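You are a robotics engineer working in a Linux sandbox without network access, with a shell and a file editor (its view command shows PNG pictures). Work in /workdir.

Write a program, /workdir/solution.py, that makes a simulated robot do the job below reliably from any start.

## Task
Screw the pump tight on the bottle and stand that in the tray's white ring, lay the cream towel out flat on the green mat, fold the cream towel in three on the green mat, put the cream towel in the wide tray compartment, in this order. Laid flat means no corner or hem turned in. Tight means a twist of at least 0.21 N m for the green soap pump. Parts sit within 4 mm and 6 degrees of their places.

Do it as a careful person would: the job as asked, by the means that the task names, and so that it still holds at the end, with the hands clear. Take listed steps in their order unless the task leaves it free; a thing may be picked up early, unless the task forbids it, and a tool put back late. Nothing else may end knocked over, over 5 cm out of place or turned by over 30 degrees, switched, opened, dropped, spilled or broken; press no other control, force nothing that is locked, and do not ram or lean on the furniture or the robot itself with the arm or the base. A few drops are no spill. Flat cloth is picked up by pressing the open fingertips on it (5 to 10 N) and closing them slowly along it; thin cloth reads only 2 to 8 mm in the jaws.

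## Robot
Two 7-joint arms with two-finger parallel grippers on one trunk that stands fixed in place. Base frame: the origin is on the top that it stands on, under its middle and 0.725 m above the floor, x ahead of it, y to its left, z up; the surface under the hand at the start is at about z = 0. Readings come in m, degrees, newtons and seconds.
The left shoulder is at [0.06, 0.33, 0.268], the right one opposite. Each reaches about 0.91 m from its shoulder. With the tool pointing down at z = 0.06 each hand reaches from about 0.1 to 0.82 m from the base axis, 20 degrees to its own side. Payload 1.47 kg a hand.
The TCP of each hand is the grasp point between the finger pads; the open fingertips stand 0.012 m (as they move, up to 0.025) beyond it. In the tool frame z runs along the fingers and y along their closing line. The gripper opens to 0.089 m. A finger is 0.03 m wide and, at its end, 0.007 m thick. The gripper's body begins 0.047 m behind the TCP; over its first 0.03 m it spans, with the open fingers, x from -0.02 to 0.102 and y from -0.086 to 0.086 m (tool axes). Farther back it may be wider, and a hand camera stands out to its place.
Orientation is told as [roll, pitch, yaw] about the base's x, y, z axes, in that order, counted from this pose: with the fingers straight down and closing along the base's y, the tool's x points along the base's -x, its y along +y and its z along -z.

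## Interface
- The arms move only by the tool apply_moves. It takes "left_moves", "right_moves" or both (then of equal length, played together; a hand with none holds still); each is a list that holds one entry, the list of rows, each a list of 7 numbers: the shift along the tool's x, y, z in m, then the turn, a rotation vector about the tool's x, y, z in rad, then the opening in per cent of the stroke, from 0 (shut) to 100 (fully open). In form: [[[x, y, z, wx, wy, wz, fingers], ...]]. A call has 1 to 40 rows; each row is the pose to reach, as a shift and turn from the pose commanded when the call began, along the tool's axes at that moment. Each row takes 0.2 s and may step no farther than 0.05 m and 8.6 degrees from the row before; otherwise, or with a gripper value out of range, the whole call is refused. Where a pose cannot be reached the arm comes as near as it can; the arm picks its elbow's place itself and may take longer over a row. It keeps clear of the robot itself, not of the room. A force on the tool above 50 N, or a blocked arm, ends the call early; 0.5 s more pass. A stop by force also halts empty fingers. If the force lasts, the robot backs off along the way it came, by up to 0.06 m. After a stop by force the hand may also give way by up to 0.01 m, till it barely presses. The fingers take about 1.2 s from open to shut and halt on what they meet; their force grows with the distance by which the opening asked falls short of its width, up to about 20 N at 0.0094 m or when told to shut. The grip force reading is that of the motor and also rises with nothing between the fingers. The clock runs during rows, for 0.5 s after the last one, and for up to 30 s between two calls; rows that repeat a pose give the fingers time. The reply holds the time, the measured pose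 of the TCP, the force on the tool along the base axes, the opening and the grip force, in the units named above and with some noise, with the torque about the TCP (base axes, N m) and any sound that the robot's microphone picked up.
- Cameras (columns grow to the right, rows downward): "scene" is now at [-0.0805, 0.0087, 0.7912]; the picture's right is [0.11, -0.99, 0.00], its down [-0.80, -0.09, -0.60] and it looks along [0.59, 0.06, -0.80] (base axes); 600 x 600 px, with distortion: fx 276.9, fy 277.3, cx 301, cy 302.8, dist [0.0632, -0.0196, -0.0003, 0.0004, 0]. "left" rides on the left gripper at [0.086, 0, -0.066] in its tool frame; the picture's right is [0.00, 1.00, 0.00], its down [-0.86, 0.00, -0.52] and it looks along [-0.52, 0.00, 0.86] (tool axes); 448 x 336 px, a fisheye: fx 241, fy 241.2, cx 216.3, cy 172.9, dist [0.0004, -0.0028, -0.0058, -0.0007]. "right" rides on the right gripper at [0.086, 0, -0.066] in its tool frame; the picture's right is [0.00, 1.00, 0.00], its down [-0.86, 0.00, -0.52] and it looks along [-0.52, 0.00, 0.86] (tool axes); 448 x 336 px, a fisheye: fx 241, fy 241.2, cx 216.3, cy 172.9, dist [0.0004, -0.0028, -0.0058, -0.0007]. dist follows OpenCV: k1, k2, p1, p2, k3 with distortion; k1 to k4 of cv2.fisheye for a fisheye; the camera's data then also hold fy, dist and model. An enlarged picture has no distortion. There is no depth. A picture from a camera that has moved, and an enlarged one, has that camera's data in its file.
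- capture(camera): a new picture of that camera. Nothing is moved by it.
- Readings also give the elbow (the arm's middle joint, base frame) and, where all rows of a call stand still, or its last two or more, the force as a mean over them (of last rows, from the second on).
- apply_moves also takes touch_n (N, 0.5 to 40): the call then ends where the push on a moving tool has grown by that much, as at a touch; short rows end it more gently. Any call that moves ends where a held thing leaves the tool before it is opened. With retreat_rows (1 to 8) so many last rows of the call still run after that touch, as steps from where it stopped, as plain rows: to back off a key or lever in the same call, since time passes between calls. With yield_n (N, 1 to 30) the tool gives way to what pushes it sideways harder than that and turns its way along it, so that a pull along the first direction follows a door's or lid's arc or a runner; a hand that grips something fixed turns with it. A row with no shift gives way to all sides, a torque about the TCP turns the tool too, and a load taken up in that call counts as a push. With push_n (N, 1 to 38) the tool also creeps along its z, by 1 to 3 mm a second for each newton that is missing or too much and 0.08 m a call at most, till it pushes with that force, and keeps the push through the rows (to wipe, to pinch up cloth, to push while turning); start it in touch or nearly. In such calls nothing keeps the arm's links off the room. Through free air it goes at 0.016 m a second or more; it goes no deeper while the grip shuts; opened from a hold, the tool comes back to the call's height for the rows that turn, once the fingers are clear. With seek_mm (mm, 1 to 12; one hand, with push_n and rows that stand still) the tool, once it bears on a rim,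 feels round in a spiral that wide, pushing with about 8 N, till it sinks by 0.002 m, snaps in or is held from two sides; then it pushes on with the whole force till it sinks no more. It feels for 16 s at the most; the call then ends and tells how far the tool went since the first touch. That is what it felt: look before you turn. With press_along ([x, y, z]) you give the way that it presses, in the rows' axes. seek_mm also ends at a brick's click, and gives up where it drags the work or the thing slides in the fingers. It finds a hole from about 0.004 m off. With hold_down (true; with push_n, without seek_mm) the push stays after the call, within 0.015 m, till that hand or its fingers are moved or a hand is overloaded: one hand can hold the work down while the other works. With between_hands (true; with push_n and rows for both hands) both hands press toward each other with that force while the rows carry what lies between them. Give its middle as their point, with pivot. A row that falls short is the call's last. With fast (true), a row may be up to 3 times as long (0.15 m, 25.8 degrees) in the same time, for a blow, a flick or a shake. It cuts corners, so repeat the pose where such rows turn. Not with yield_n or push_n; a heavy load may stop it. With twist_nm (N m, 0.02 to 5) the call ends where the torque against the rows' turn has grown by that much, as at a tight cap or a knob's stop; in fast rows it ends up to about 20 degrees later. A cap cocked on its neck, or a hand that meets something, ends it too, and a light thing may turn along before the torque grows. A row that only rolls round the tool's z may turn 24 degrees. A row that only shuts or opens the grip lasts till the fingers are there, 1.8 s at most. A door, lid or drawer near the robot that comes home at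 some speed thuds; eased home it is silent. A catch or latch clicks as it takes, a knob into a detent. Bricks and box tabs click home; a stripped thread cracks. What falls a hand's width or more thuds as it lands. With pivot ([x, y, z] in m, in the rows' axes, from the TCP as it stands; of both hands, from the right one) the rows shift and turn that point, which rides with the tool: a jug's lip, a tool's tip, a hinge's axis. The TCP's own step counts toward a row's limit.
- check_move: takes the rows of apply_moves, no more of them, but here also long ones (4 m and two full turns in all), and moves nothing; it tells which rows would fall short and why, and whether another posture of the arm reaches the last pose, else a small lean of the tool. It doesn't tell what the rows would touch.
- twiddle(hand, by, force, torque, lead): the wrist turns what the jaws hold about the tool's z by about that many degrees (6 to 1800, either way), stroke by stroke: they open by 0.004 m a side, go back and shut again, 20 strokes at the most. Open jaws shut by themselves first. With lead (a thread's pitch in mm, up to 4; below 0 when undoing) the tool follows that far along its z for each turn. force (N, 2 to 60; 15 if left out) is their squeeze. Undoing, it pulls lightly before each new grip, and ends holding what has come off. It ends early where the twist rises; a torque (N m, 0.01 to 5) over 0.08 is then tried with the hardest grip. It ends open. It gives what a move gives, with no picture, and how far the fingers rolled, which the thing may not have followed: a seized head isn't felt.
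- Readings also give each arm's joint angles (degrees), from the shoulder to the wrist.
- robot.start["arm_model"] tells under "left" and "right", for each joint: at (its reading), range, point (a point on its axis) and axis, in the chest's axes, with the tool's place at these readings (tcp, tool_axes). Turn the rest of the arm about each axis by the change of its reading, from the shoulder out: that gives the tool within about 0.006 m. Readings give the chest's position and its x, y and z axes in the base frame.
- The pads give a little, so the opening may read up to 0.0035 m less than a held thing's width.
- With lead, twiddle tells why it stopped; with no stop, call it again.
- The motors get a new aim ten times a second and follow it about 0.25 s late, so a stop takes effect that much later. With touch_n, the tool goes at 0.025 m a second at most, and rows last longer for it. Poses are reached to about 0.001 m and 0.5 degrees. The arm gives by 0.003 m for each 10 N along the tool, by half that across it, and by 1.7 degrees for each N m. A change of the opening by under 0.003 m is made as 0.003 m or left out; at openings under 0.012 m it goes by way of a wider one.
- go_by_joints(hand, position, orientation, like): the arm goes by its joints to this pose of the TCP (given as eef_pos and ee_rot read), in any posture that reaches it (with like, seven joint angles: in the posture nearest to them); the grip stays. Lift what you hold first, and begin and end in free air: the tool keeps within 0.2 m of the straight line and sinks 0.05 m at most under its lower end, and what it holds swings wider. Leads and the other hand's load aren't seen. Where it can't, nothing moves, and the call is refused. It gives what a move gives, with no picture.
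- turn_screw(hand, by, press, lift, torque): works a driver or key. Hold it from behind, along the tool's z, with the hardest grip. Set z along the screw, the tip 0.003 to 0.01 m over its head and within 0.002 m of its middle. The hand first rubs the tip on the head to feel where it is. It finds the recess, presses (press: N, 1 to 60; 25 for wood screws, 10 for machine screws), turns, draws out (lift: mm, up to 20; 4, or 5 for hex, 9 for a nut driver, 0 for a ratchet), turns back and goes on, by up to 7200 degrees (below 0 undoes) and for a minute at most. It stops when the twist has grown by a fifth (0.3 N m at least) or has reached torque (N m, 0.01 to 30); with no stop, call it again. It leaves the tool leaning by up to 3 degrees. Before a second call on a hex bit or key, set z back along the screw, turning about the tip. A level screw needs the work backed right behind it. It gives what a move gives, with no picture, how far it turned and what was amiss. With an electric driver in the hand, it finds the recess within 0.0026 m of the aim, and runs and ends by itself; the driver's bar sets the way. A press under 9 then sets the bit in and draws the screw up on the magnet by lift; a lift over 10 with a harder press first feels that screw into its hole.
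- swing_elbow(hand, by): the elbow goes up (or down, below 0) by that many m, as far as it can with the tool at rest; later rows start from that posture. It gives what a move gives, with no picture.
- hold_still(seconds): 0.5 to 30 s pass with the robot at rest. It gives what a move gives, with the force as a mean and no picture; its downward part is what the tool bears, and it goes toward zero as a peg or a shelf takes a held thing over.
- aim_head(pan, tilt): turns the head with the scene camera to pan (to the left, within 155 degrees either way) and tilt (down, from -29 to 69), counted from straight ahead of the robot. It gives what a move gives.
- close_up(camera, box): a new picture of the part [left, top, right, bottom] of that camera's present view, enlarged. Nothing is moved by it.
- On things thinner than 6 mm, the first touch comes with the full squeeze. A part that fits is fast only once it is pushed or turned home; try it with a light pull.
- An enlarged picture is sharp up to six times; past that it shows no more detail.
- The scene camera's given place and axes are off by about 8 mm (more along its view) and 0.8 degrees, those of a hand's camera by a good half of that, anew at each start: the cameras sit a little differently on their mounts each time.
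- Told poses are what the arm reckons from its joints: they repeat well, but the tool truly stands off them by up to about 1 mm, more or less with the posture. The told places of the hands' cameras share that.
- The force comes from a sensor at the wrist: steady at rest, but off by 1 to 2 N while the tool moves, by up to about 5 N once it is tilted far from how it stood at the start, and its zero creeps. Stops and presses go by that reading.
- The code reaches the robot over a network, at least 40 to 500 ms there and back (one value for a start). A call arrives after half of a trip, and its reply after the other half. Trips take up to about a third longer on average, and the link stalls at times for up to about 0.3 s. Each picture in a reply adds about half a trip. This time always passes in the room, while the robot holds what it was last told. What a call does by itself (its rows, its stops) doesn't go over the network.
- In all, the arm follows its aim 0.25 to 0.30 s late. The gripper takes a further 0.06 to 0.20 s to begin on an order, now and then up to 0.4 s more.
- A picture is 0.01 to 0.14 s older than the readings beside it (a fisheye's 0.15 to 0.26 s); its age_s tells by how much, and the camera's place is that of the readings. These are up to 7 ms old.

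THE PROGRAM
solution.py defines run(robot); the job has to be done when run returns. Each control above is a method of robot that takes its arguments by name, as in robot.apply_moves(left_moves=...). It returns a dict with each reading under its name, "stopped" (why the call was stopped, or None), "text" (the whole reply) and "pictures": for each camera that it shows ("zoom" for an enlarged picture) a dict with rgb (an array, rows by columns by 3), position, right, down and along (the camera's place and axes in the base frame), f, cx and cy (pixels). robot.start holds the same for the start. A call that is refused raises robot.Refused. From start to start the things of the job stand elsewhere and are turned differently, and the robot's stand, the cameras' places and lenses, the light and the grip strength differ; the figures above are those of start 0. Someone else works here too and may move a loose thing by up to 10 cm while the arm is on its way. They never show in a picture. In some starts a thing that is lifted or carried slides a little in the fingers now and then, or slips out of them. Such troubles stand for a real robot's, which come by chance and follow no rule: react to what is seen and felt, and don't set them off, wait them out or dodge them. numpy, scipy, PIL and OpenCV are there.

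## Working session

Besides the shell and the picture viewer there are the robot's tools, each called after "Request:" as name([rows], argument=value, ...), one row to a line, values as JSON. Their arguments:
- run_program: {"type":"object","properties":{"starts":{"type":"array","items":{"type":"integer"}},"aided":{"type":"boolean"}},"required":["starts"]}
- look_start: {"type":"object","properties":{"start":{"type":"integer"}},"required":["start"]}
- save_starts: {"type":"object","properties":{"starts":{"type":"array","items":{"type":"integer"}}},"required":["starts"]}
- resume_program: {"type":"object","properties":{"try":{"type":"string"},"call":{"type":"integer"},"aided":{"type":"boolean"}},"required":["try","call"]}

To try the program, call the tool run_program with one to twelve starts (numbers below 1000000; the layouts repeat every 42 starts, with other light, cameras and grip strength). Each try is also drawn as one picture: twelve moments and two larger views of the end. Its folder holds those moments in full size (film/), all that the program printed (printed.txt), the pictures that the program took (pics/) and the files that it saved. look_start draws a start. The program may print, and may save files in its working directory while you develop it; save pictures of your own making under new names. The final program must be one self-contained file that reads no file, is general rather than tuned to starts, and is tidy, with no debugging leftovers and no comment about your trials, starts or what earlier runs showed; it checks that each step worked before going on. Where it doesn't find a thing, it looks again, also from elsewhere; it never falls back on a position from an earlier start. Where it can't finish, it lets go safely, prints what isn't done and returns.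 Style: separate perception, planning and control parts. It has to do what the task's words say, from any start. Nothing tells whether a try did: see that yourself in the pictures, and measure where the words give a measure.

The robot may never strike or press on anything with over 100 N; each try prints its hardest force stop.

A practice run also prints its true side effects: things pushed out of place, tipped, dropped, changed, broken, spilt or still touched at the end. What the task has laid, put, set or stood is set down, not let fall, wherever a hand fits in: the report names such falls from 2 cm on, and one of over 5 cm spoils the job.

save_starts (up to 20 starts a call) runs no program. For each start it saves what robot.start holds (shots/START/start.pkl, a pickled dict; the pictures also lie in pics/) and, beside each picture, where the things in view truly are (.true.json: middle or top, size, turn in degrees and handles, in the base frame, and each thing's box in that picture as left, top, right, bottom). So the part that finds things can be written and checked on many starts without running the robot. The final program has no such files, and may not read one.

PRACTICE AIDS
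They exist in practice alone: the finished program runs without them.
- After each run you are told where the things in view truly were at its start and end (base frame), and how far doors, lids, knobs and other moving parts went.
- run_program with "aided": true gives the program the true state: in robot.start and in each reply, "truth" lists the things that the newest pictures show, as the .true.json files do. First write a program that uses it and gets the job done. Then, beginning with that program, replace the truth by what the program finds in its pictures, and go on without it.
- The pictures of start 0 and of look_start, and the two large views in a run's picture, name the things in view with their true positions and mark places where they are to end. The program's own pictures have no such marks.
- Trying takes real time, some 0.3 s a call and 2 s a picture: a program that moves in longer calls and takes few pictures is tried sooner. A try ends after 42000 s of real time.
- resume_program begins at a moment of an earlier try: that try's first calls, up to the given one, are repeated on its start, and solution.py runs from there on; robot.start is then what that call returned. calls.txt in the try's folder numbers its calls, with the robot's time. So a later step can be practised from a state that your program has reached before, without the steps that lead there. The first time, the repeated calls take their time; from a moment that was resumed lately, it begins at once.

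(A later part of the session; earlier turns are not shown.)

```bash
cd /workdir && cat src/24_towel_see.py src/45_eyes.py
```

```text
# ---------------------------------------------------------------- perception: the towel

DOUBLED_SHARE = 0.72
TOWEL_VIEW = 0.36


class Corner:
    """A point of the towel's outline; `inward` is the bearing that halves its angle."""

    def __init__(self, point, inward, angle=90.0, fault=0.0, index=0):
        self.point, self.inward, self.angle, self.fault, self.index = at_height(point, 0.0), inward, angle, fault, index
        self.clean = fault < 1.6


class Hem:
    """A side of the towel between two corners; the cloth lies to the left of the way from the first to the second."""

    def __init__(self, first, second, long):
        self.corners, self.long, self.fault = (first, second), long, 0.0
        self.along = unit(second.point - first.point)
        self.outward = np.cross(self.along, UP)
        self.length, self.depth = TOWEL_SIZE if long else TOWEL_SIZE[::-1]


def fit_line(points):
    """Middle, direction and roughness of the line through level points."""
    middle = points.mean(0)
    _, spread, axes = np.linalg.svd(points[:, :2] - middle[:2], full_matrices=False)
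    direction = at_height(axes[0], 0.0)
    return middle, direction * np.sign(direction @ (points[-1] - points[0])), spread[1] / np.sqrt(len(points))


class Outline:
    """The towel as seen from above: the share of its area that shows, its counter-clockwise outline and the corners on that.

    `hidden` and `likely` tell for points whether the camera can't see them and whether the towel is to be expected there."""

    STEP = 0.002

    def __init__(self, picture, centre, height, hidden, likely):
        self.view = view = TopView(picture, centre, TOWEL_VIEW, 0.0015, height)
        self.around, self.height = centre, height
        self.share, self.points, self.corners, self.mask = 0.0, np.zeros((0, 3)), [], np.zeros(view.kind.shape, bool)
        hues = picture.hues(cv2.GaussianBlur(view.colours, (0, 0), 1.0)) - HUES[TOWEL]
        bright = view.colours.max(-1) > 24
        cloth = bright & (hues[..., 0] > -0.19) & (hues[..., 0] < 0.12) & (np.abs(hues[..., 1] + 0.015) < 0.095)
        unseen = ~cloth & ~np.isin(view.kind, (MAT, TABLE, TRAY)) | hidden(view.points)
        self.unseen = ndimage.binary_opening(unseen, iterations=4)
        labels, count = ndimage.label(ndimage.binary_opening(cloth & ~unseen, iterations=2))
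        areas = np.bincount(labels[likely(view.points)], minlength=count + 1)[1:]
        if not areas.any():
            return
        cloth = labels == 1 + np.argmax(areas)
        hull = cv2.fillConvexPoly(np.zeros(cloth.shape, np.uint8), cv2.convexHull(np.argwhere(cloth)[:, ::-1].copy()), 1)
        self.mask = ndimage.binary_fill_holes(ndimage.binary_closing(cloth | (hull.astype(bool) & self.unseen), iterations=2))
        border = max(cv2.findContours(self.mask.astype(np.uint8), cv2.RETR_EXTERNAL, cv2.CHAIN_APPROX_NONE)[0], key=len)
        self.share = self.mask.sum() * view.cell ** 2 / TOWEL_SIZE.prod()
        if self.share > 0.01:
            self._trace(view.place(border[:, 0, ::-1]) * [1, 1, 0])
            self._find_corners()

    def _trace(self, points):
        points = ndimage.gaussian_filter1d(points, 1.0, axis=0, mode="wrap")
        if np.cross(points, np.roll(points, -1, 0))[:, 2].sum() < 0:
            points = points[::-1]
        run = np.r_[0, np.cumsum(np.linalg.norm(np.diff(points, axis=0), axis=1))]
        self.points = np.stack([np.interp(np.arange(0, run[-1], self.STEP), run, p) for p in points.T], 1)

    def section(self, first, last):
        return self.points[np.arange(first, first + (last - first) % len(self.points) + 1) % len(self.points)]

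    def _find_corners(self):
        ahead, behind = (np.roll(self.points, -k, 0) - self.points for k in (12, -12))
        self.angles = angles = np.degrees(np.arctan2(np.cross(ahead, behind)[:, 2], np.sum(ahead * behind, 1))) % 360
        doubtful = ndimage.binary_dilation(self.unseen, iterations=5).astype(np.float32)
        for i in np.flatnonzero((angles == ndimage.minimum_filter1d(angles, 17, mode="wrap")) & (angles < 140)):
            (a, back, rough_a), (b, on, rough_b) = fit_line(self.section(i - 20, i - 3)[::-1]), fit_line(self.section(i + 3, i + 20))
            angle = (bearing(back) - bearing(on)) % 360
            tip = self.points[i]
            meeting = a + back * np.cross(b - a, on)[2] / (np.cross(back, on)[2] + 1e-9)
            blunt = min(np.linalg.norm(meeting - tip), 0.02)
            fault = np.sqrt(((angle - 87) / 24) ** 2 + (rough_a ** 2 + rough_b ** 2) / 0.0016 ** 2 + (blunt / 0.007) ** 2)
            fault += 3 * self.view.at(doubtful, self.section(i - 6, i + 6)).max()
            point = meeting if blunt < 0.006 else tip
            self.corners.append(Corner(point, bearing(on) + angle / 2, angle, fault, i))

    def best_corners(self, misses):
        """Corners in the order in which they are likely to be the towel's own: clean, standing out, and not missed before."""
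        middle = at_height(self.view.points[self.mask].mean(0), 0.0)
        return sorted(self.corners, key=lambda c: c.fault - 40 * np.linalg.norm(c.point - middle) + count_near(misses, c.point, 0.08))

    def nearest(self, point, within):
        near = [c for c in self.corners if np.linalg.norm(c.point - at_height(point, 0)) < within]
        return min(near, key=lambda c: np.linalg.norm(c.point - at_height(point, 0)) + 0.004 * c.fault, default=None)

    def hems(self):
        """Hems by which the towel may be laid out, the most promising first."""
        return sorted(self._upper_hems() + self._open_hems(), key=lambda hem: hem.fault)

    def _open_hems(self):
        """Whole hems that lie along the outline.

        On a towel that lies doubled along its diagonal, only a short hem from a clean corner to one of its ends counts."""
        doubled, hems = self.share < DOUBLED_SHARE, []
        extent = {c: np.linalg.norm(self.points - c.point, axis=1).max() for c in self.corners}
        for a, b in itertools.permutations(self.corners, 2):
            chord, line = b.point - a.point, self.section(a.index, b.index)
            length, dent = np.linalg.norm(chord), np.cross(unit(chord), line - a.point)[:, 2]
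            hem = Hem(a, b, length > TOWEL_SIZE.mean())
            lack, (inner, outer) = hem.length - length, sorted((a, b), key=extent.get)
            if not (-0.015 < lack < 0.07 and np.abs(dent).max() < 0.13 * length and len(line) * self.STEP < 1.15 * length):
                continue
            hem.fault = 80 * dent.max() - 40 * dent.min() + 90 * max(lack - 0.01, 0)
            if doubled and not hem.long and inner.clean and extent[outer] > max(0.4, max(extent.values()) - 0.025):
                hem.fault += 3 * inner.fault + 4
                hems.append(hem)
            elif (hem.long and lack < 0.02 and a.clean and b.clean) if doubled else a.clean or b.clean:
                hem.fault += min(a.fault, 2.5) + min(b.fault, 2.5)
                hems.append(hem)
        return hems

    def _upper_hems(self):
        """Long hems that run from a clean corner, over the lower layer of a doubled towel, to one of its ends."""
        hems = []
        for corner, side in itertools.product(self.corners if self.share < DOUBLED_SHARE else [], (1, -1)):
            way = heading(corner.inward - side * corner.angle / 2)
            end = self.far_end(corner.point, way)
            length = np.linalg.norm(end.point - corner.point)
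            if not (corner.clean and corner.angle > 70 and 0.3 < length < 0.435 and (end.point - corner.point) @ way > 0.9 * length):
                continue
            long, short = ((corner.index + sense * np.arange(150)) % len(self.points) for sense in (side, -side))
            notches = [k for k in range(10, 140) if self.angles[long[k]] >= max(200, self.angles[long[k - 8:k + 9]].max())]
            open_part = self.points[long[:min(notches, default=140)]]
            bent = max(fit_line(part)[2] / len(part) for part in (open_part, self.points[short[:35]])) / 7e-5
            if (len(open_part) > 20 and bent < 1 and self._runs_on(open_part) > 0.027) if notches else (bent < 0.6 and length > 0.36):
                hem = Hem(*(corner, end)[::side], True)
                hem.fault = 2 * corner.fault + 2 * (not 30 < len(open_part) < 140) + 50 * max(0.4 - length, 0)
                hems.append(hem)
        return hems

    def _runs_on(self, edge):
        """How plainly a part of the outline goes on as a dark line over the cloth that it meets."""
        view, best = self.view, 0.0
        light = ndimage.gaussian_filter(np.log(view.colours.mean(-1) + 3), 1.0)
        for bend, offset in itertools.product(range(-24, 25, 3), np.arange(-0.006, 0.007, 0.0015)):
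            along, across = (heading(bearing(edge[-3] - edge[-20]) + bend + turned) for turned in (0, 90))
            line = edge[-1] + across * offset + along * np.linspace(0.014, 0.062, 25)[:, None]
            dip = np.minimum(view.at(light, line + across * 0.005), view.at(light, line - across * 0.005)) - view.at(light, line)
            best = max(best, np.clip(dip, -0.02, 0.05).mean())
        return best

    def far_end(self, start, way):
        """The end of the towel that lies farthest from a point, roughly in a given direction."""
        offsets = self.points - start
        index = int(np.argmax(np.linalg.norm(offsets, axis=1) + offsets @ unit(way)))
        tip = self.points[index]
        body = self.view.points[self.mask] * [1, 1, 0]
        inward = bearing(body[np.linalg.norm(body - tip, axis=1) < 0.06].mean(0) - tip)
        corner = self.nearest(tip, 0.012)
        return corner if corner and corner.clean else Corner(tip, inward, 60.0, 3.0, index)

    def rectangle(self):
        """The rectangle that fits the outline, its length first and pointing to the left."""
        (x, y), size, yaw = cv2.minAreaRect(self.points[:, :2].astype(np.float32) * 1000)
        box = Box([x / 1000, y / 1000], yaw, np.array(size) / 1000)
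        for _ in range(3):
            local = box.local(self.points)
            excess = np.abs(local) - box.size / 2
            axis, rows = excess.argmax(1), np.arange(len(local))
            sign = np.sign(local[rows, axis])
            slopes = np.zeros((len(local), 5))
            slopes[rows, axis], slopes[rows, 2 + axis] = sign, 0.5
            slopes[:, 4] = -sign * np.where(axis == 0, local[:, 1], -local[:, 0])
            step = optimize.least_squares(lambda s: slopes @ s - excess.max(1), np.zeros(5), loss="soft_l1", f_scale=0.003).x
            box = Box(box.world(*step[:2]), box.yaw + np.degrees(step[4]), box.size + step[2:4])
        yaw = box.yaw + (90 if box.size[1] > box.size[0] else 0)
        return Box(box.centre, 90 + wrap(yaw - 90, 180), np.sort(box.size)[::-1])

    def tips(self, box):
        """The points of the outline that stand out farthest towards a box's corners, in the order of these."""
        tips = []
        for corner in box.corners():
            way = unit(np.sign(box.local(corner)) @ [box.along, box.across])
            index = int(np.argmax(self.points @ way))
            found = self.nearest(self.points[index], 0.008)
            tips.append(Corner(found.point if found else self.points[index], bearing(-way), index=index))
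        return tips

    def shortfall(self, box):
        """How far the worst place of a box's outline is from the towel's."""
        rim = np.linspace(box.corners(), np.roll(box.corners(), 1, 0), 12).reshape(-1, 1, 3)
        return np.linalg.norm(rim - self.points, axis=-1).min(1).max()

    def has_moved(self, later):
        """Whether a later view from the same camera shows bare mat where the towel lay."""
        bared = self.mask & ~self.unseen & (later.view.kind == MAT) & ~later.unseen
        return ndimage.binary_erosion(bared, iterations=3).sum() * self.view.cell ** 2 > 3e-4


class Clutter:
    """How far each place on the table is from the things that stand around the mat."""

    def __init__(self, mat, tray, pictures):
        self.centre, self.free = mat.centre, False
        for picture in pictures:
            self.add(picture)
        self.free |= (mat.distance(self.view.points) < 0.003) | (tray.distance(self.view.points) < 0.03)
        self._measure()

    def add(self, picture):
        self.view = TopView(picture, self.centre, 0.6, 0.005)
        self.free = self.free | ndimage.binary_opening(np.isin(self.view.kind, (MAT, TABLE)), iterations=2)

    def update(self, outline):
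        """Takes in a new picture; where the towel lies there is no clutter."""
        self.add(outline.view.picture)
        self.free |= outline.view.at(ndimage.binary_dilation(outline.mask, iterations=5).astype(np.float32), self.view.points) > 0.5
        self._measure()

    def _measure(self):
        free = ndimage.binary_closing(self.free, iterations=2)
        self.field = (ndimage.distance_transform_edt(free) - ndimage.distance_transform_edt(~free)) * self.view.cell

    def distance(self, points):
        return self.view.at(self.field, points)


class Eyes:
    """Takes pictures, moving a hand's camera where that is needed, and hands them to the perception."""

    def __init__(self, rig):
        self.rig, self.planner, self.room = rig, rig.planner, rig.planner.room
        self.errors = {camera: np.zeros(6) for camera in MOUNT_ERROR}
        self.whole = {camera: (self._place(camera), Picture(data)) for camera, data in rig.reply["pictures"].items()}
        self.casts = {camera: colour_cast([picture]) for camera, (_, picture) in self.whole.items()}
        self.glare = {camera: 20 * np.mean(picture.rgb.min(-1) > 245) for camera, (_, picture) in self.whole.items()}

    def _place(self, camera):
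        return self.rig.pose(camera) if camera in HANDS else (np.zeros(3), np.eye(3))

    def _camera(self, camera):
        """The camera's last whole picture, as if it were taken from where the camera is now."""
        (then, then_axes), picture = self.whole[camera]
        now, axes = self._place(camera)
        return picture.carried(axes @ then_axes.T, now - axes @ then_axes.T @ then)

    def _capture(self, camera):
        picture = Picture(self.rig.robot.capture(camera=camera)["pictures"][camera], self.casts[camera])
        self.whole[camera] = self._place(camera), picture
        return picture

    def picture(self, camera, around=None, radius=None):
        """A picture from the calibrated camera; with `around`, enlarged on a ball of that radius about that point."""
        view = self._camera(camera)
        if around is None:
            return corrected(self._capture(camera), view.axes, self.errors[camera])
        height, width = view.rgb.shape[:2]
        half = min(view.f * np.arctan(radius / np.linalg.norm(around - view.position)), height / 2)
        u, v = np.clip(view.project(around), half, np.array([width, height]) - half)
        box = [int(round(edge)) for edge in (u - half, v - half, u + half, v + half)]
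        data = self.rig.robot.close_up(camera=camera, box=box)["pictures"]["zoom"]
        return corrected(Picture(data, self.casts[camera]), view.axes, self.errors[camera])

    def visit(self, hand, target, distance, yaws=range(0, 360, 30), slants=(0, 15, 30, 45)):
        """Brings a hand's camera to look at a target; False if the arm finds no such view."""
        views = list(itertools.product(yaws, slants, (1.0, 1.2)))
        scripts = [[viewpoint(target, yaw, distance * more, 90 - slant)] for yaw, slant, more in views]
        costs = [slant / 15 + 3 * (more - 1) for _, slant, more in views]
        try:
            self.rig.begin(hand, self.planner.one(hand, scripts, self.rig.joints(), costs))
        except Mishap:
            return False
        self.rig.settle(hand)
        return True

    def survey(self):
        """Finds the mat and the tray, and calibrates all cameras on the mat's edges."""
        rig, room = self.rig, self.room
        shots = [(camera, picture.axes, Picture(picture.data, self.casts[camera])) for camera, (_, picture) in self.whole.items()]

        def shoot(camera):
            picture = self._capture(camera)
            shots.append((camera, picture.axes, picture))
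        for hand in HANDS:
            rig.swing_to(hand, READY_POSTURE)
            shoot(hand)
            rig.rest(hand)
        shoot("scene")
        for pan in (None, 0, 45, -45):
            if pan is not None:
                rig.aim_head(pan, 55)
                shoot("scene")
            pictures = [shot[2] for shot in shots]
            mat, mat_seen = find_rectangle(pictures, MAT_SIZE, 0.0, MAT, [TABLE])
            tray, tray_seen = find_rectangle(pictures, TRAY_SIZE, 0.012, TRAY, [MAT, TABLE])
            if mat_seen > 0.3 and tray_seen > 0.6:
                break
        else:
            raise Failure("the mat or the tray is not in sight")
        room.mat, room.tray = mat, tray
        room.things["survey"] = np.array([[*tray.centre[:2], 0.0, 0.24]])
        target = at_height(mat.centre, 0.0) + [max(0.0, 0.25 - mat.centre[0]), 0, 0]
        for hand in HANDS:
            for yaw in (90, 180, 270):
                if self.visit(hand, target, 0.42, (yaw - 15, yaw, yaw + 15)):
                    shoot(hand)
            rig.rest(hand)
        del room.things["survey"]
        self.casts = {camera: colour_cast([p for c, _, p in shots if c == camera]) for camera in MOUNT_ERROR}
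        shots = [(camera, mount, Picture(picture.data, self.casts[camera])) for camera, mount, picture in shots]
        room.mat, self.errors = calibrate(shots, mat)
        self.overviews = [corrected(picture, mount, self.errors[camera]) for camera, mount, picture in shots]
        room.tray = refine_tray(self.overviews, tray)

    def search(self, name, spots, examine):
        """Looks down on each spot in turn, with either hand, until examine(hand, spot) finds the thing."""
        for distance, spot in itertools.product((0.36, 0.46), spots):
            for hand in sorted(HANDS, key=lambda h: self.glare[h] - self.rig.holds(h) - SIDE[h] * (spot[1] - 0.03)):
                self.rig.rest(OTHER[hand])
                if self.visit(hand, spot, distance):
                    found = examine(hand, self.room.floor(spot))
                    if found is not None:
                        return found
        raise Failure(f"the {name} is nowhere to be seen")

    def ring_near(self, hand, spot, reach):
        spot = at_height(spot, TRAY_FLOOR)
        ring, plain = find_circles(self.picture(hand, spot, reach + 0.04), spot, reach, [RING_CIRCLE])
        return ring if plain > 0.4 else None

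    def neck_near(self, hand, foot, circles=NECK_CIRCLES, least=0.35):
        """The foot of the open bottle, seen from close above."""
        foot = self.room.floor(foot)
        foot, plain = find_circles(self.picture(hand, foot + UP * NECK_HEIGHT, 0.04), foot, 0.018, circles)
        return foot if plain > least else None

    def bottle_near(self, hand, spot):
        foot, plain = find_circles(self.picture(hand, spot, 0.19), spot, 0.17, BOTTLE_CIRCLES)
        if plain < 0.1 or not self.visit(hand, foot + UP * NECK_HEIGHT, 0.22):
            return None
        first, facing = self.neck_near(hand, foot), bearing(-self.rig.pose(hand)[1][:, 0])
        if first is None or not self.visit(hand, first + UP * NECK_HEIGHT, 0.22, facing + np.array([180, 150, 210]), (0, 15)):
            return first
        second = self.neck_near(hand, first)
        return None if second is None else (first + second) / 2

    def pump_near(self, hand, spot, with_bottle):
        for green in green_spots(self.picture(hand), spot, 0.3)[:3]:
            pump = PumpView(self.picture(hand, green, 0.07)).find(green, self.room.floor(green)[2], with_bottle)
            if pump.match > 0.65:
                return pump
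        return None

    def pump_view(self, hand, pump):
        return PumpView(self.picture(hand, pump.collar + pump.stem * 0.016, 0.042))

    def hidden(self, picture, camera):
        """Tells which points the robot's own parts hide from a camera."""
        joints = self.rig.joints()
        parts = [POLE_BALLS + [0, 0, 0, 0.012], [[0.06, 0.33 * side, 0.0, 0.08] for side in (1, -1)], [[0, 0, 0.0, 0.052]]]
        parts += [np.column_stack([self.planner.arms[hand].balls(joints[hand][None])[0], BALL_RADII + 0.008])
                  for hand in HANDS if hand != camera]
        balls = np.vstack(parts)
        balls = balls[np.linalg.norm(balls[:, :3] - picture.position, axis=1) > 0.15]
        return lambda points: behind_balls(picture.position, points, balls)

    def free_spots(self, radius):
        """Places in the wide compartment and on the mat with nothing on the floor around them."""
        room = self.room
        view = TopView(self.picture("scene"), (room.mat.centre + room.tray.centre) / 2, 0.5, 0.005)
        bare = ndimage.distance_transform_edt(ndimage.binary_closing(view.kind == MAT, iterations=2)) * view.cell
        in_tray = compartment(room.tray).world([-0.085, 0.0, 0.085], [0, 0, 0], TRAY_FLOOR)
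        on_mat = [spot for spot in view.points[::12, ::12][bare[::12, ::12] > radius] if room.mat.distance(spot) < 0]
        spots = list(in_tray) + sorted(on_mat, key=lambda spot: np.linalg.norm(spot - [0.45, 0, 0]))[:4]
        return [spot for spot in spots if all(np.linalg.norm(thing[0, :2] - spot[:2]) > radius + 0.035 for thing in room.things.values())]

    def follow_tray(self):
        """Looks whether the tray is still where it was, and takes its new place if not."""
        room, pictures = self.room, [self.picture("scene")]
        tray, seen = find_rectangle(pictures, TRAY_SIZE, 0.012, TRAY, [MAT, TABLE])
        tray = refine_tray(pictures, Box(tray.centre, room.tray.yaw + wrap(tray.yaw - room.tray.yaw, 180), TRAY_SIZE))
        if seen > 0.5 and np.linalg.norm(tray.corners() - room.tray.corners(), axis=1).max() > 0.016:
            room.tray = tray
            room.things["bottle"] = bottle_balls(tray.world(*RING_IN_TRAY, TRAY_FLOOR), True)

    def towel(self, around, height=0.004):
        """The towel's outline, as the head sees it around a place."""
        around, mat, tray = at_height(around, 0.0), self.room.mat, self.room.tray
        picture = self.picture("scene", around, TOWEL_VIEW)
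        return Outline(picture, around, height, self.hidden(picture, "scene"),
                       lambda points: (mat.distance(points) < 0.02) | (tray.distance(points) < 0))

    def find_towel(self, first, height):
        """Looks for the towel at a place, then round about, and has it in the middle of the view."""
        mat, tray = self.room.mat, self.room.tray
        for around in (first, mat.centre, tray.centre, *mat.grid(2, 2)):
            seen = self.towel(around, height)
            if seen.share > 0.08:
                middle = seen.points.mean(0)
                return seen if np.linalg.norm(middle - around) < 0.15 else self.towel(middle, height)
        raise Failure("the towel is nowhere to be seen")
```

```bash
cd /workdir && cat src/50_pump.py
```

```text
# ---------------------------------------------------------------- the job: the pump and the bottle

SEATED_TWIST = 0.19
TIGHT_TWIST = 0.30
LEAST_TWIST = 0.24
# How far the pump may be off a guess: in the fingers, lying on a floor and standing upright.
IN_HAND_SPREAD = (0.0006, 0.004, 0.004, 5, 0.5, 8)
LYING_SPREAD = (0.005, 0.0005, 0.005, 1, 8, 12)
UPRIGHT_SPREAD = (0.005, 0.005, 0.005, 1, 1, 20)


class Dispenser:
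    """Puts the pump into the bottle, screws it tight and stands the bottle in the ring."""

    def __init__(self, rig, eyes):
        self.rig, self.eyes, self.planner, self.room = rig, eyes, rig.planner, rig.planner.room
        self.joined = self.tight = self.confirmed = False
        self.foot = self.ring = None
        self.last_seen = self.room.tray.centre
        self.held = None

    def run(self):
        for _ in range(8):
            try:
                return self.attempt()
            except Mishap as mishap:
                print("trying the pump again:", mishap)
                self.put_back()
        raise Failure("the pump could not be screwed on and stood in the ring")

    def put_back(self):
        """Frees the hands: the pump alone is laid in the tray, the bottle is stood where it stood."""
        rig = self.rig
        for hand in sorted(HANDS, key=rig.gap, reverse=True):
            if rig.holds(hand) and rig.holds(OTHER[hand]):
                self.withdraw(hand)
            elif not rig.holds(hand):
                rig.set_down(hand)
        for hand in filter(rig.holds, HANDS):
            rig.rest(OTHER[hand])
            position, axes = rig.pose(hand)
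            if self.joined:
                self.room.things.clear()
                by_body = rig.gap(hand) > 0.04
                offset = -UP * BODY_BELOW_COLLAR if by_body else position - self.held.pump((position, axes)).collar
                scripts = [[(self.foot + UP * height + turn(UP, yaw) @ offset, turn(UP, yaw) @ axes)
                            for height in (0.2, 0.15 if by_body else COLLAR_ON_THREAD + 0.015)] for yaw in range(0, 360, 20)]
            else:
                scripts = lay_down_scripts(self.held, self.eyes.free_spots(0.075))
            plan = rig.begin(hand, self.planner.one(hand, scripts, rig.joints()))
            rig.move(hand, plan.poses[1], step=0.02)
            self.last_seen = plan.poses[1][0]
            rig.set_down(hand)
        self.room.things.clear()

    def withdraw(self, hand):
        """Opens the fingers and draws them back from the bottle."""
        self.rig.set_fingers([hand], 70, 100)
        position, axes = self.rig.pose(hand)
        self.rig.move(hand, (position - axes[:, 2] * 0.1, axes), step=0.03)

    def attempt(self):
        self.find_ring()
        pump = self.eyes.search("pump", self.spots(self.last_seen), lambda h, spot: self.eyes.pump_near(h, spot, self.joined))
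        self.joined |= pump.upright
        if not self.joined:
            self.find_bottle()
        hand = self.pick(pump)
        if not self.joined:
            self.insert(hand)
        self.take_from_above(hand, self.hand_over(hand))
        if self.tight:
            self.rig.set_fingers([hand], 45, 0)
        else:
            self.tighten(hand)
            self.tight = True
        self.stand_in_ring(hand)

    def spots(self, first):
        tray = self.room.tray
        return [at_height(first, 0.0), *tray.world([0, 0, 0.12, -0.12], [0.15, -0.15, 0, 0]), self.room.mat.centre]

    def find_ring(self):
        spots = self.spots(self.room.tray.centre)
        self.ring = self.eyes.search("ring", spots, lambda hand, spot: self.eyes.ring_near(hand, spot, 0.16))
        self.room.tray = oriented_tray(self.room.tray, self.ring)

    def find_bottle(self):
        self.foot = self.eyes.search("bottle", self.spots(self.room.tray.centre), self.eyes.bottle_near)
        self.room.things["bottle"] = bottle_balls(self.foot)
        for hand in filter(self.rig.holds, HANDS):
            self.rig.rest(OTHER[hand])

    def pick_plans(self, hand, pump, ways):
        """Plans for taking the pump, and their worth with the insertion that is to follow."""
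        now = {hand: self.rig.joints()[hand], OTHER[hand]: REST_POSTURE}
        plans = self.planner.one(hand, [pick_script(pump, *way[:2]) for way in ways], now, [way[2] for way in ways])
        if not plans:
            return -np.inf, plans
        held = Held(plans[0].poses[2], pump)
        scripts = insertion_scripts(held, self.room.floor(pump.collar) if self.joined else self.foot)[0]
        onward = [self.planner.one(hand, scripts[::2], now, ignore=["bottle"]),
                  self.planner.one(hand, [[(self.ring + UP * 0.15, tool(yaw, lean))] for yaw in range(0, 360, 60)
                                          for lean in (0, 22)], now, ignore=["bottle"])]
        return plans[0].merit + sum(found[0].merit if found else -10 for found in onward), plans

    def pick(self, pump):
        """Takes the pump by its collar, from the side; gives the hand that holds it."""
        rig, eyes, ways = self.rig, self.eyes, pick_ways(pump)
        self.last_seen = pump.collar
        options = {hand: self.pick_plans(hand, pump, ways) for hand in HANDS}
        hand = max(HANDS, key=lambda h: options[h][0])
        rig.rest(OTHER[hand])
        rig.set_fingers([hand], 70)
        plan = rig.begin(hand, options[hand][1])
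        views = []
        for pose in plan.poses[:2]:
            rig.carry(hand, pose, step=0.025, rest=1)
            views.append(eyes.pump_view(hand, pump))
            seen = fit_pump(views, pump, UPRIGHT_SPREAD if pump.upright else LYING_SPREAD)
            if seen.match < 0.65:
                raise Mishap("the pump is no longer where it was seen")
            pump = seen
        script = pick_script(pump, *ways[plan.index][:2])
        rig.carry(hand, script[1], grip=60)
        rig.move(hand, script[2], step=0.008, touch_n=6)
        rig.set_fingers([hand], 0)
        self.held = Held(rig.pose(hand), pump)
        self.held.collar[1] = 0.0
        if not 0.024 < rig.gap(hand) < 0.034:
            rig.set_fingers([hand], 70)
            raise Mishap("the fingers missed the collar")
        rig.carry(hand, script[3], step=0.025)
        if self.joined:
            rig.begin(hand, self.planner.one(hand, [[self.held.upright(at_height(pump.collar, 0.22), tool(yaw, -70))]
                                                    for yaw in range(0, 360, 20)], rig.joints()))
        return hand

    def check_hold(self, hand):
        """Looks how the pump sits in the fingers; False if it has slid since it was last seen."""
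        pose = self.rig.pose(hand)
        seen = known = self.held.pump(pose)
        view, closing = self.eyes.pump_view(hand, known), pose[1][:, 1]
        frame = np.column_stack([closing, np.cross(known.stem, closing), known.stem])
        for _ in range(2):
            seen = fit_pump([view], seen, IN_HAND_SPREAD, frame)
        if seen.match < 0.55 or not 0.024 < self.rig.gap(hand) < 0.031:
            raise Mishap("the pump has slipped")
        slide = frame.T @ (seen.collar - known.collar)
        tilt = np.degrees(np.arctan2(seen.stem @ frame[:, 1], seen.stem @ known.stem))
        firm = abs(tilt) < 2.5 and abs(slide[1]) < 0.002 and abs(slide[2]) < 0.005
        share, roll = 0.5 if firm else 1.0, turn(known.stem, bearing(known.axes.T @ seen.nozzle))
        self.held = Held(pose, Pump(known.collar + frame[:, 1:] @ slide[1:] * share, turn(closing, -tilt * share) @ roll @ known.axes))
        return firm

    def press(self, hand, axes, point, clearance=0.003, force=6.0):
        """Lifts the collar clear, brings it over a point and lowers it until it bears; gives where it is then."""
        rig = self.rig
        position, now = rig.pose(hand)
        rise = max(point[2] + clearance - self.held.pump((position, now)).collar[2], 0.003)
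        above = self.held.upright(point, axes)
        rig.move(hand, (position + UP * rise, now), (at_height(above[0], position[2] + rise), above[1]),
                 self.held.upright(point - UP * 0.016, axes), step=0.004, touch_n=force)
        if rig.lost_hold():
            raise Mishap("the pump has slipped")
        return self.held.pump(rig.pose(hand)).collar

    def aim_at_neck(self, hand):
        """Holds the pump over the neck, and makes sure that both are as they were seen; gives the plan."""
        rig = self.rig
        for _ in range(3):
            scripts, costs = insertion_scripts(self.held, self.foot)
            plan = rig.begin(hand, self.planner.one(hand, scripts, rig.joints(), costs, ignore=["bottle"]))
            rig.carry(hand, plan.poses[1], step=0.02, rest=2)
            if not self.check_hold(hand):
                scripts = [[rig.pose(hand)] + script[1:] for script in insertion_scripts(self.held, self.foot)[0]]
                if not self.planner.one(hand, [scripts[plan.index]], rig.joints(), from_here=True, ignore=["bottle"]):
                    continue
                rig.carry(hand, scripts[plan.index][1], step=0.02, rest=2)
                self.check_hold(hand)
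            foot, before = self.eyes.neck_near(hand, self.foot, BOTTLE_CIRCLES, 0.2), self.foot
            if self.confirmed or (foot is not None and np.linalg.norm(foot - before) < 0.005):
                self.confirmed = False
                return plan
            rig.carry(hand, plan.poses[0])
            self.find_bottle()
            self.confirmed = np.linalg.norm(self.foot - before) < 0.005
        raise Mishap("the bottle's neck is not to be seen under the pump")

    def seat(self, hand, axes):
        """With the tube in the neck, presses the collar down round about until it sinks onto the thread."""
        rim, misses = self.foot + UP * COLLAR_ON_RIM, []
        half_way = (COLLAR_ON_THREAD - COLLAR_ON_RIM) / 2
        for probe in range(1, 19):
            offset = self.press(hand, axes, rim + next_probe(misses, 0.0016)) - rim
            if offset[2] < half_way + 0.001 or probe % 6 == 0:
                self.rig.settle(hand)
                if not self.check_hold(hand):
                    misses = []
                    offset = self.press(hand, axes, self.held.pump(self.rig.pose(hand)).collar) - rim
                height = self.held.pump(self.rig.pose(hand)).collar[2] - rim[2]
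                if height < half_way:
                    return height > -0.013
            misses.append((offset, 0.001 if offset[2] < 0.005 else 0.003))
        return False

    def insert(self, hand):
        """Lowers the pump into the neck, presses its collar on the thread and starts it."""
        rig = self.rig
        for again in (True, True, False):
            plan = self.aim_at_neck(hand)
            axes = plan.poses[2][1]
            rig.carry(hand, self.held.upright(self.foot + UP * COLLAR_IN_SIGHT, axes), step=0.01)
            if (rig.move(hand, self.held.upright(self.foot + UP * (COLLAR_ON_RIM + 0.015), axes), step=0.005, touch_n=3.5)
                    and self.seat(hand, axes)):
                self.joined = True
                del self.room.things["bottle"]
                pump = self.held.pump(rig.pose(hand))
                rig.carry(hand, self.held.upright(pump.collar - UP * 0.0005, plan.poses[4][1]), step_angle=4)
                return
            position, now = rig.pose(hand)
            rig.carry(hand, (at_height(position, plan.poses[0][0][2]), now), step=0.015)
            if again:
                self.find_bottle()
        raise Mishap("the pump does not go into the bottle")

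    def hand_over(self, hand):
        """Lifts the bottle by the collar and gives its body to the other hand; gives the pump's place."""
        rig, holder = self.rig, OTHER[hand]
        plans = plan_handover(self.planner, hand, self.held, rig.pose(hand), rig.joints())
        if plans is None:
            raise Mishap("the hands can't meet at the bottle")
        mine, theirs = plans[0].poses, plans[1].poses
        self.last_seen = mine[2][0]
        rig.carry(hand, *mine[1:3], step=0.02, step_angle=6)
        rig.set_fingers([holder], 100)
        rig.begin(holder, [plans[1]])
        self.check_hold(hand)
        rig.carry(hand, self.held.upright(theirs[1][0] + theirs[1][1][:, 2] * 0.004 + UP * BODY_BELOW_COLLAR, mine[2][1]))
        rig.carry(holder, theirs[1], step=0.02)
        rig.set_fingers([holder], 70, 62, 0)
        if rig.gap(holder) < 0.04:
            self.joined = False
            self.room.things["bottle"] = bottle_balls(self.foot)
            rig.move(holder, theirs[0], grip=100)
            raise Mishap("the bottle did not come along")
        pump, (middle, axes) = self.held.pump(rig.pose(hand)), rig.pose(holder)
        pump = Pump(pump.collar + axes[:, 1] * ((middle - pump.collar) @ axes[:, 1]), turn(UP, bearing(pump.nozzle)))
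        rig.set_fingers([hand], 50, 100)
        rig.move(hand, mine[3], step=0.025)
        self.room.things["bottle"] = bottle_balls(pump.collar - UP * COLLAR_ON_THREAD, True)
        return pump

    @staticmethod
    def upright_pump(views, collar):
        guesses = [Pump(collar, turn(UP, yaw)) for yaw in range(0, 360, 15)]
        return fit_pump(views, max(guesses, key=lambda pump: sum(view.match(pump)[0] for view in views)), UPRIGHT_SPREAD)

    def take_from_above(self, hand, pump):
        """Brings the open fingers down round the collar."""
        rig = self.rig
        plan = rig.begin(hand, self.planner.one(hand, screw_scripts(pump), rig.joints(), ignore=["bottle"]))
        del self.room.things["bottle"]
        (grip, axes), views = plan.poses[1], []
        for height in (0.1, 0.035):
            rig.carry(hand, (grip + UP * height, axes), step=0.025, rest=1)
            views.append(self.eyes.pump_view(hand, pump))
        seen = self.upright_pump(views, pump.collar)
        if seen.match < 0.55:
            raise Mishap("the bottle has slipped")
        pump = Pump(seen.collar, turn(UP, bearing(seen.nozzle)))
        rig.carry(hand, screw_scripts(pump)[plan.index][1], step=0.015)
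        self.held = Held(rig.pose(hand), pump)

    def roll(self, hand, angle, step, pitch=THREAD_PITCH, **options):
        """Rolls the tool clockwise along the thread; gives the angle that it went."""
        rig, before = self.rig, self.rig.pose(hand)[1]
        count = int(np.ceil(abs(angle) / step))
        angles = angle * np.arange(1, count + 1) / count
        rig.send({hand: [[0, 0, float(pitch * a / 360), 0, 0, float(np.radians(a)), rig.grip[hand]] for a in angles]}, **options)
        went = bearing((before.T @ rig.pose(hand)[1])[:, 0])
        return angle / 2 + wrap(went - angle / 2)

    def twist(self, hand):
        """The twist between the hands, as both wrists feel it."""
        self.rig.wait(0.6)
        if self.rig.gap(hand) < 0.025 or self.rig.gap(OTHER[hand]) < 0.04:
            raise Mishap("the bottle has slipped")
        return (self.rig.torque(hand)[2] - self.rig.torque(OTHER[hand])[2]) / 2

    def tighten(self, hand):
        """Screws the collar down by half turns, and in small steps from where it seats; ends holding it."""
        rig, seated = self.rig, []
        for _ in range(7):
            rig.wait(0.8)
            slack = (rig.torque(hand)[2] - rig.torque(OTHER[hand])[2]) / 2
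            rig.set_fingers([hand], 45, 0)
            went = 0.0
            while went < 175:
                if not seated:
                    went += max(self.roll(hand, 180 - went, 8, twist_nm=0.15), 0.5)
                    if not rig.stopped():
                        break
                went += self.roll(hand, 4, 2)
                twist = self.twist(hand) - slack
                if seated or twist > SEATED_TWIST:
                    seated.append(twist)
                if sum(t > TIGHT_TWIST for t in seated) > 1 or (len(seated) > 7 and max(seated) > LEAST_TWIST):
                    return
                if len(seated) > 10:
                    raise Mishap("the fingers slip on the collar")
            rig.set_fingers([hand], 100)
            self.roll(hand, -180, 22, pitch=0.0)
        raise Mishap("the collar does not seat")

    def stand_in_ring(self, hand):
        """Takes the bottle from the holding hand and lowers it into the ring."""
        rig, holder = self.rig, OTHER[hand]
        self.held.collar[:2] = 0.0
        pose = rig.pose(hand)
        pump = self.held.pump(pose)
        grip = ring_grip(self.planner, hand, pose, pump, self.ring, rig.joints())
        if not np.allclose(grip[1], pose[1]):
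            rig.set_fingers([hand], 55)
            rig.carry(hand, grip, step_angle=5)
            rig.set_fingers([hand], 0)
            self.held = Held(rig.pose(hand), pump)
            self.held.collar[1] = 0.0
        self.withdraw(holder)
        self.room.things["bottle"] = bottle_balls(pump.collar - UP * COLLAR_SEATED, True)
        rig.rest(holder)
        del self.room.things["bottle"]
        for _ in range(3):
            scripts = ring_scripts(self.held, self.ring)
            plans = self.planner.one(hand, [[rig.pose(hand)] + s for s in scripts], rig.joints(), from_here=True,
                                     costs=[abs(wrap(bearing(s[0][1][:, 0]) - bearing(rig.pose(hand)[1][:, 0]))) / 200 for s in scripts])
            plan = plans[0] if plans else rig.begin(hand, self.planner.one(hand, scripts, rig.joints()))
            look, above = scripts[plan.index][:2]
            self.last_seen = self.ring
            rig.carry(hand, look, step=0.025, rest=2)
            ring = self.eyes.ring_near(hand, self.ring, 0.02)
            if ring is None:
                self.find_ring()
                continue
            self.ring = ring
            rig.carry(hand, self.held.upright(ring + UP * 0.12, above[1]), step=0.02)
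            if self.feel_into_ring(hand, above[1]):
                return self.leave_in_ring(hand)
            rig.carry(hand, above, step=0.02)
        raise Mishap("the bottle does not go into the ring")

    def feel_into_ring(self, hand, axes):
        """Feels for the height of the ring's rim, then presses round about until the bottle sinks in."""
        expected, misses = self.ring + UP * (COLLAR_SEATED + 0.01), []
        rim = at_height(expected, self.press(hand, axes, expected + self.room.tray.across * 0.012, 0.008, 3.0)[2])
        for _ in range(12 if abs(rim[2] - expected[2]) < 0.008 else 0):
            offset = self.press(hand, axes, rim + next_probe(misses, 0.004)) - rim
            if offset[2] < -0.006:
                return True
            misses.append((offset, 0.0025))
        return False

    def leave_in_ring(self, hand):
        """Lets go, and looks whether the bottle stands upright in the ring."""
        rig, views = self.rig, []
        pump = Pump(self.ring + UP * COLLAR_SEATED, np.eye(3))
        rig.set_fingers([hand], 45, 100)
        for rise in (0.035, 0.04):
            rig.carry(hand, (rig.pose(hand)[0] + UP * rise, rig.pose(hand)[1]), step=0.025, rest=1)
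            views.append(self.eyes.pump_view(hand, pump))
        seen = self.upright_pump(views, pump.collar)
        if seen.match < 0.6 or np.linalg.norm((seen.collar - pump.collar)[:2]) > 0.007:
            raise Mishap("the bottle does not stand in the ring")
        self.room.things["bottle"] = bottle_balls(self.ring, True)
```

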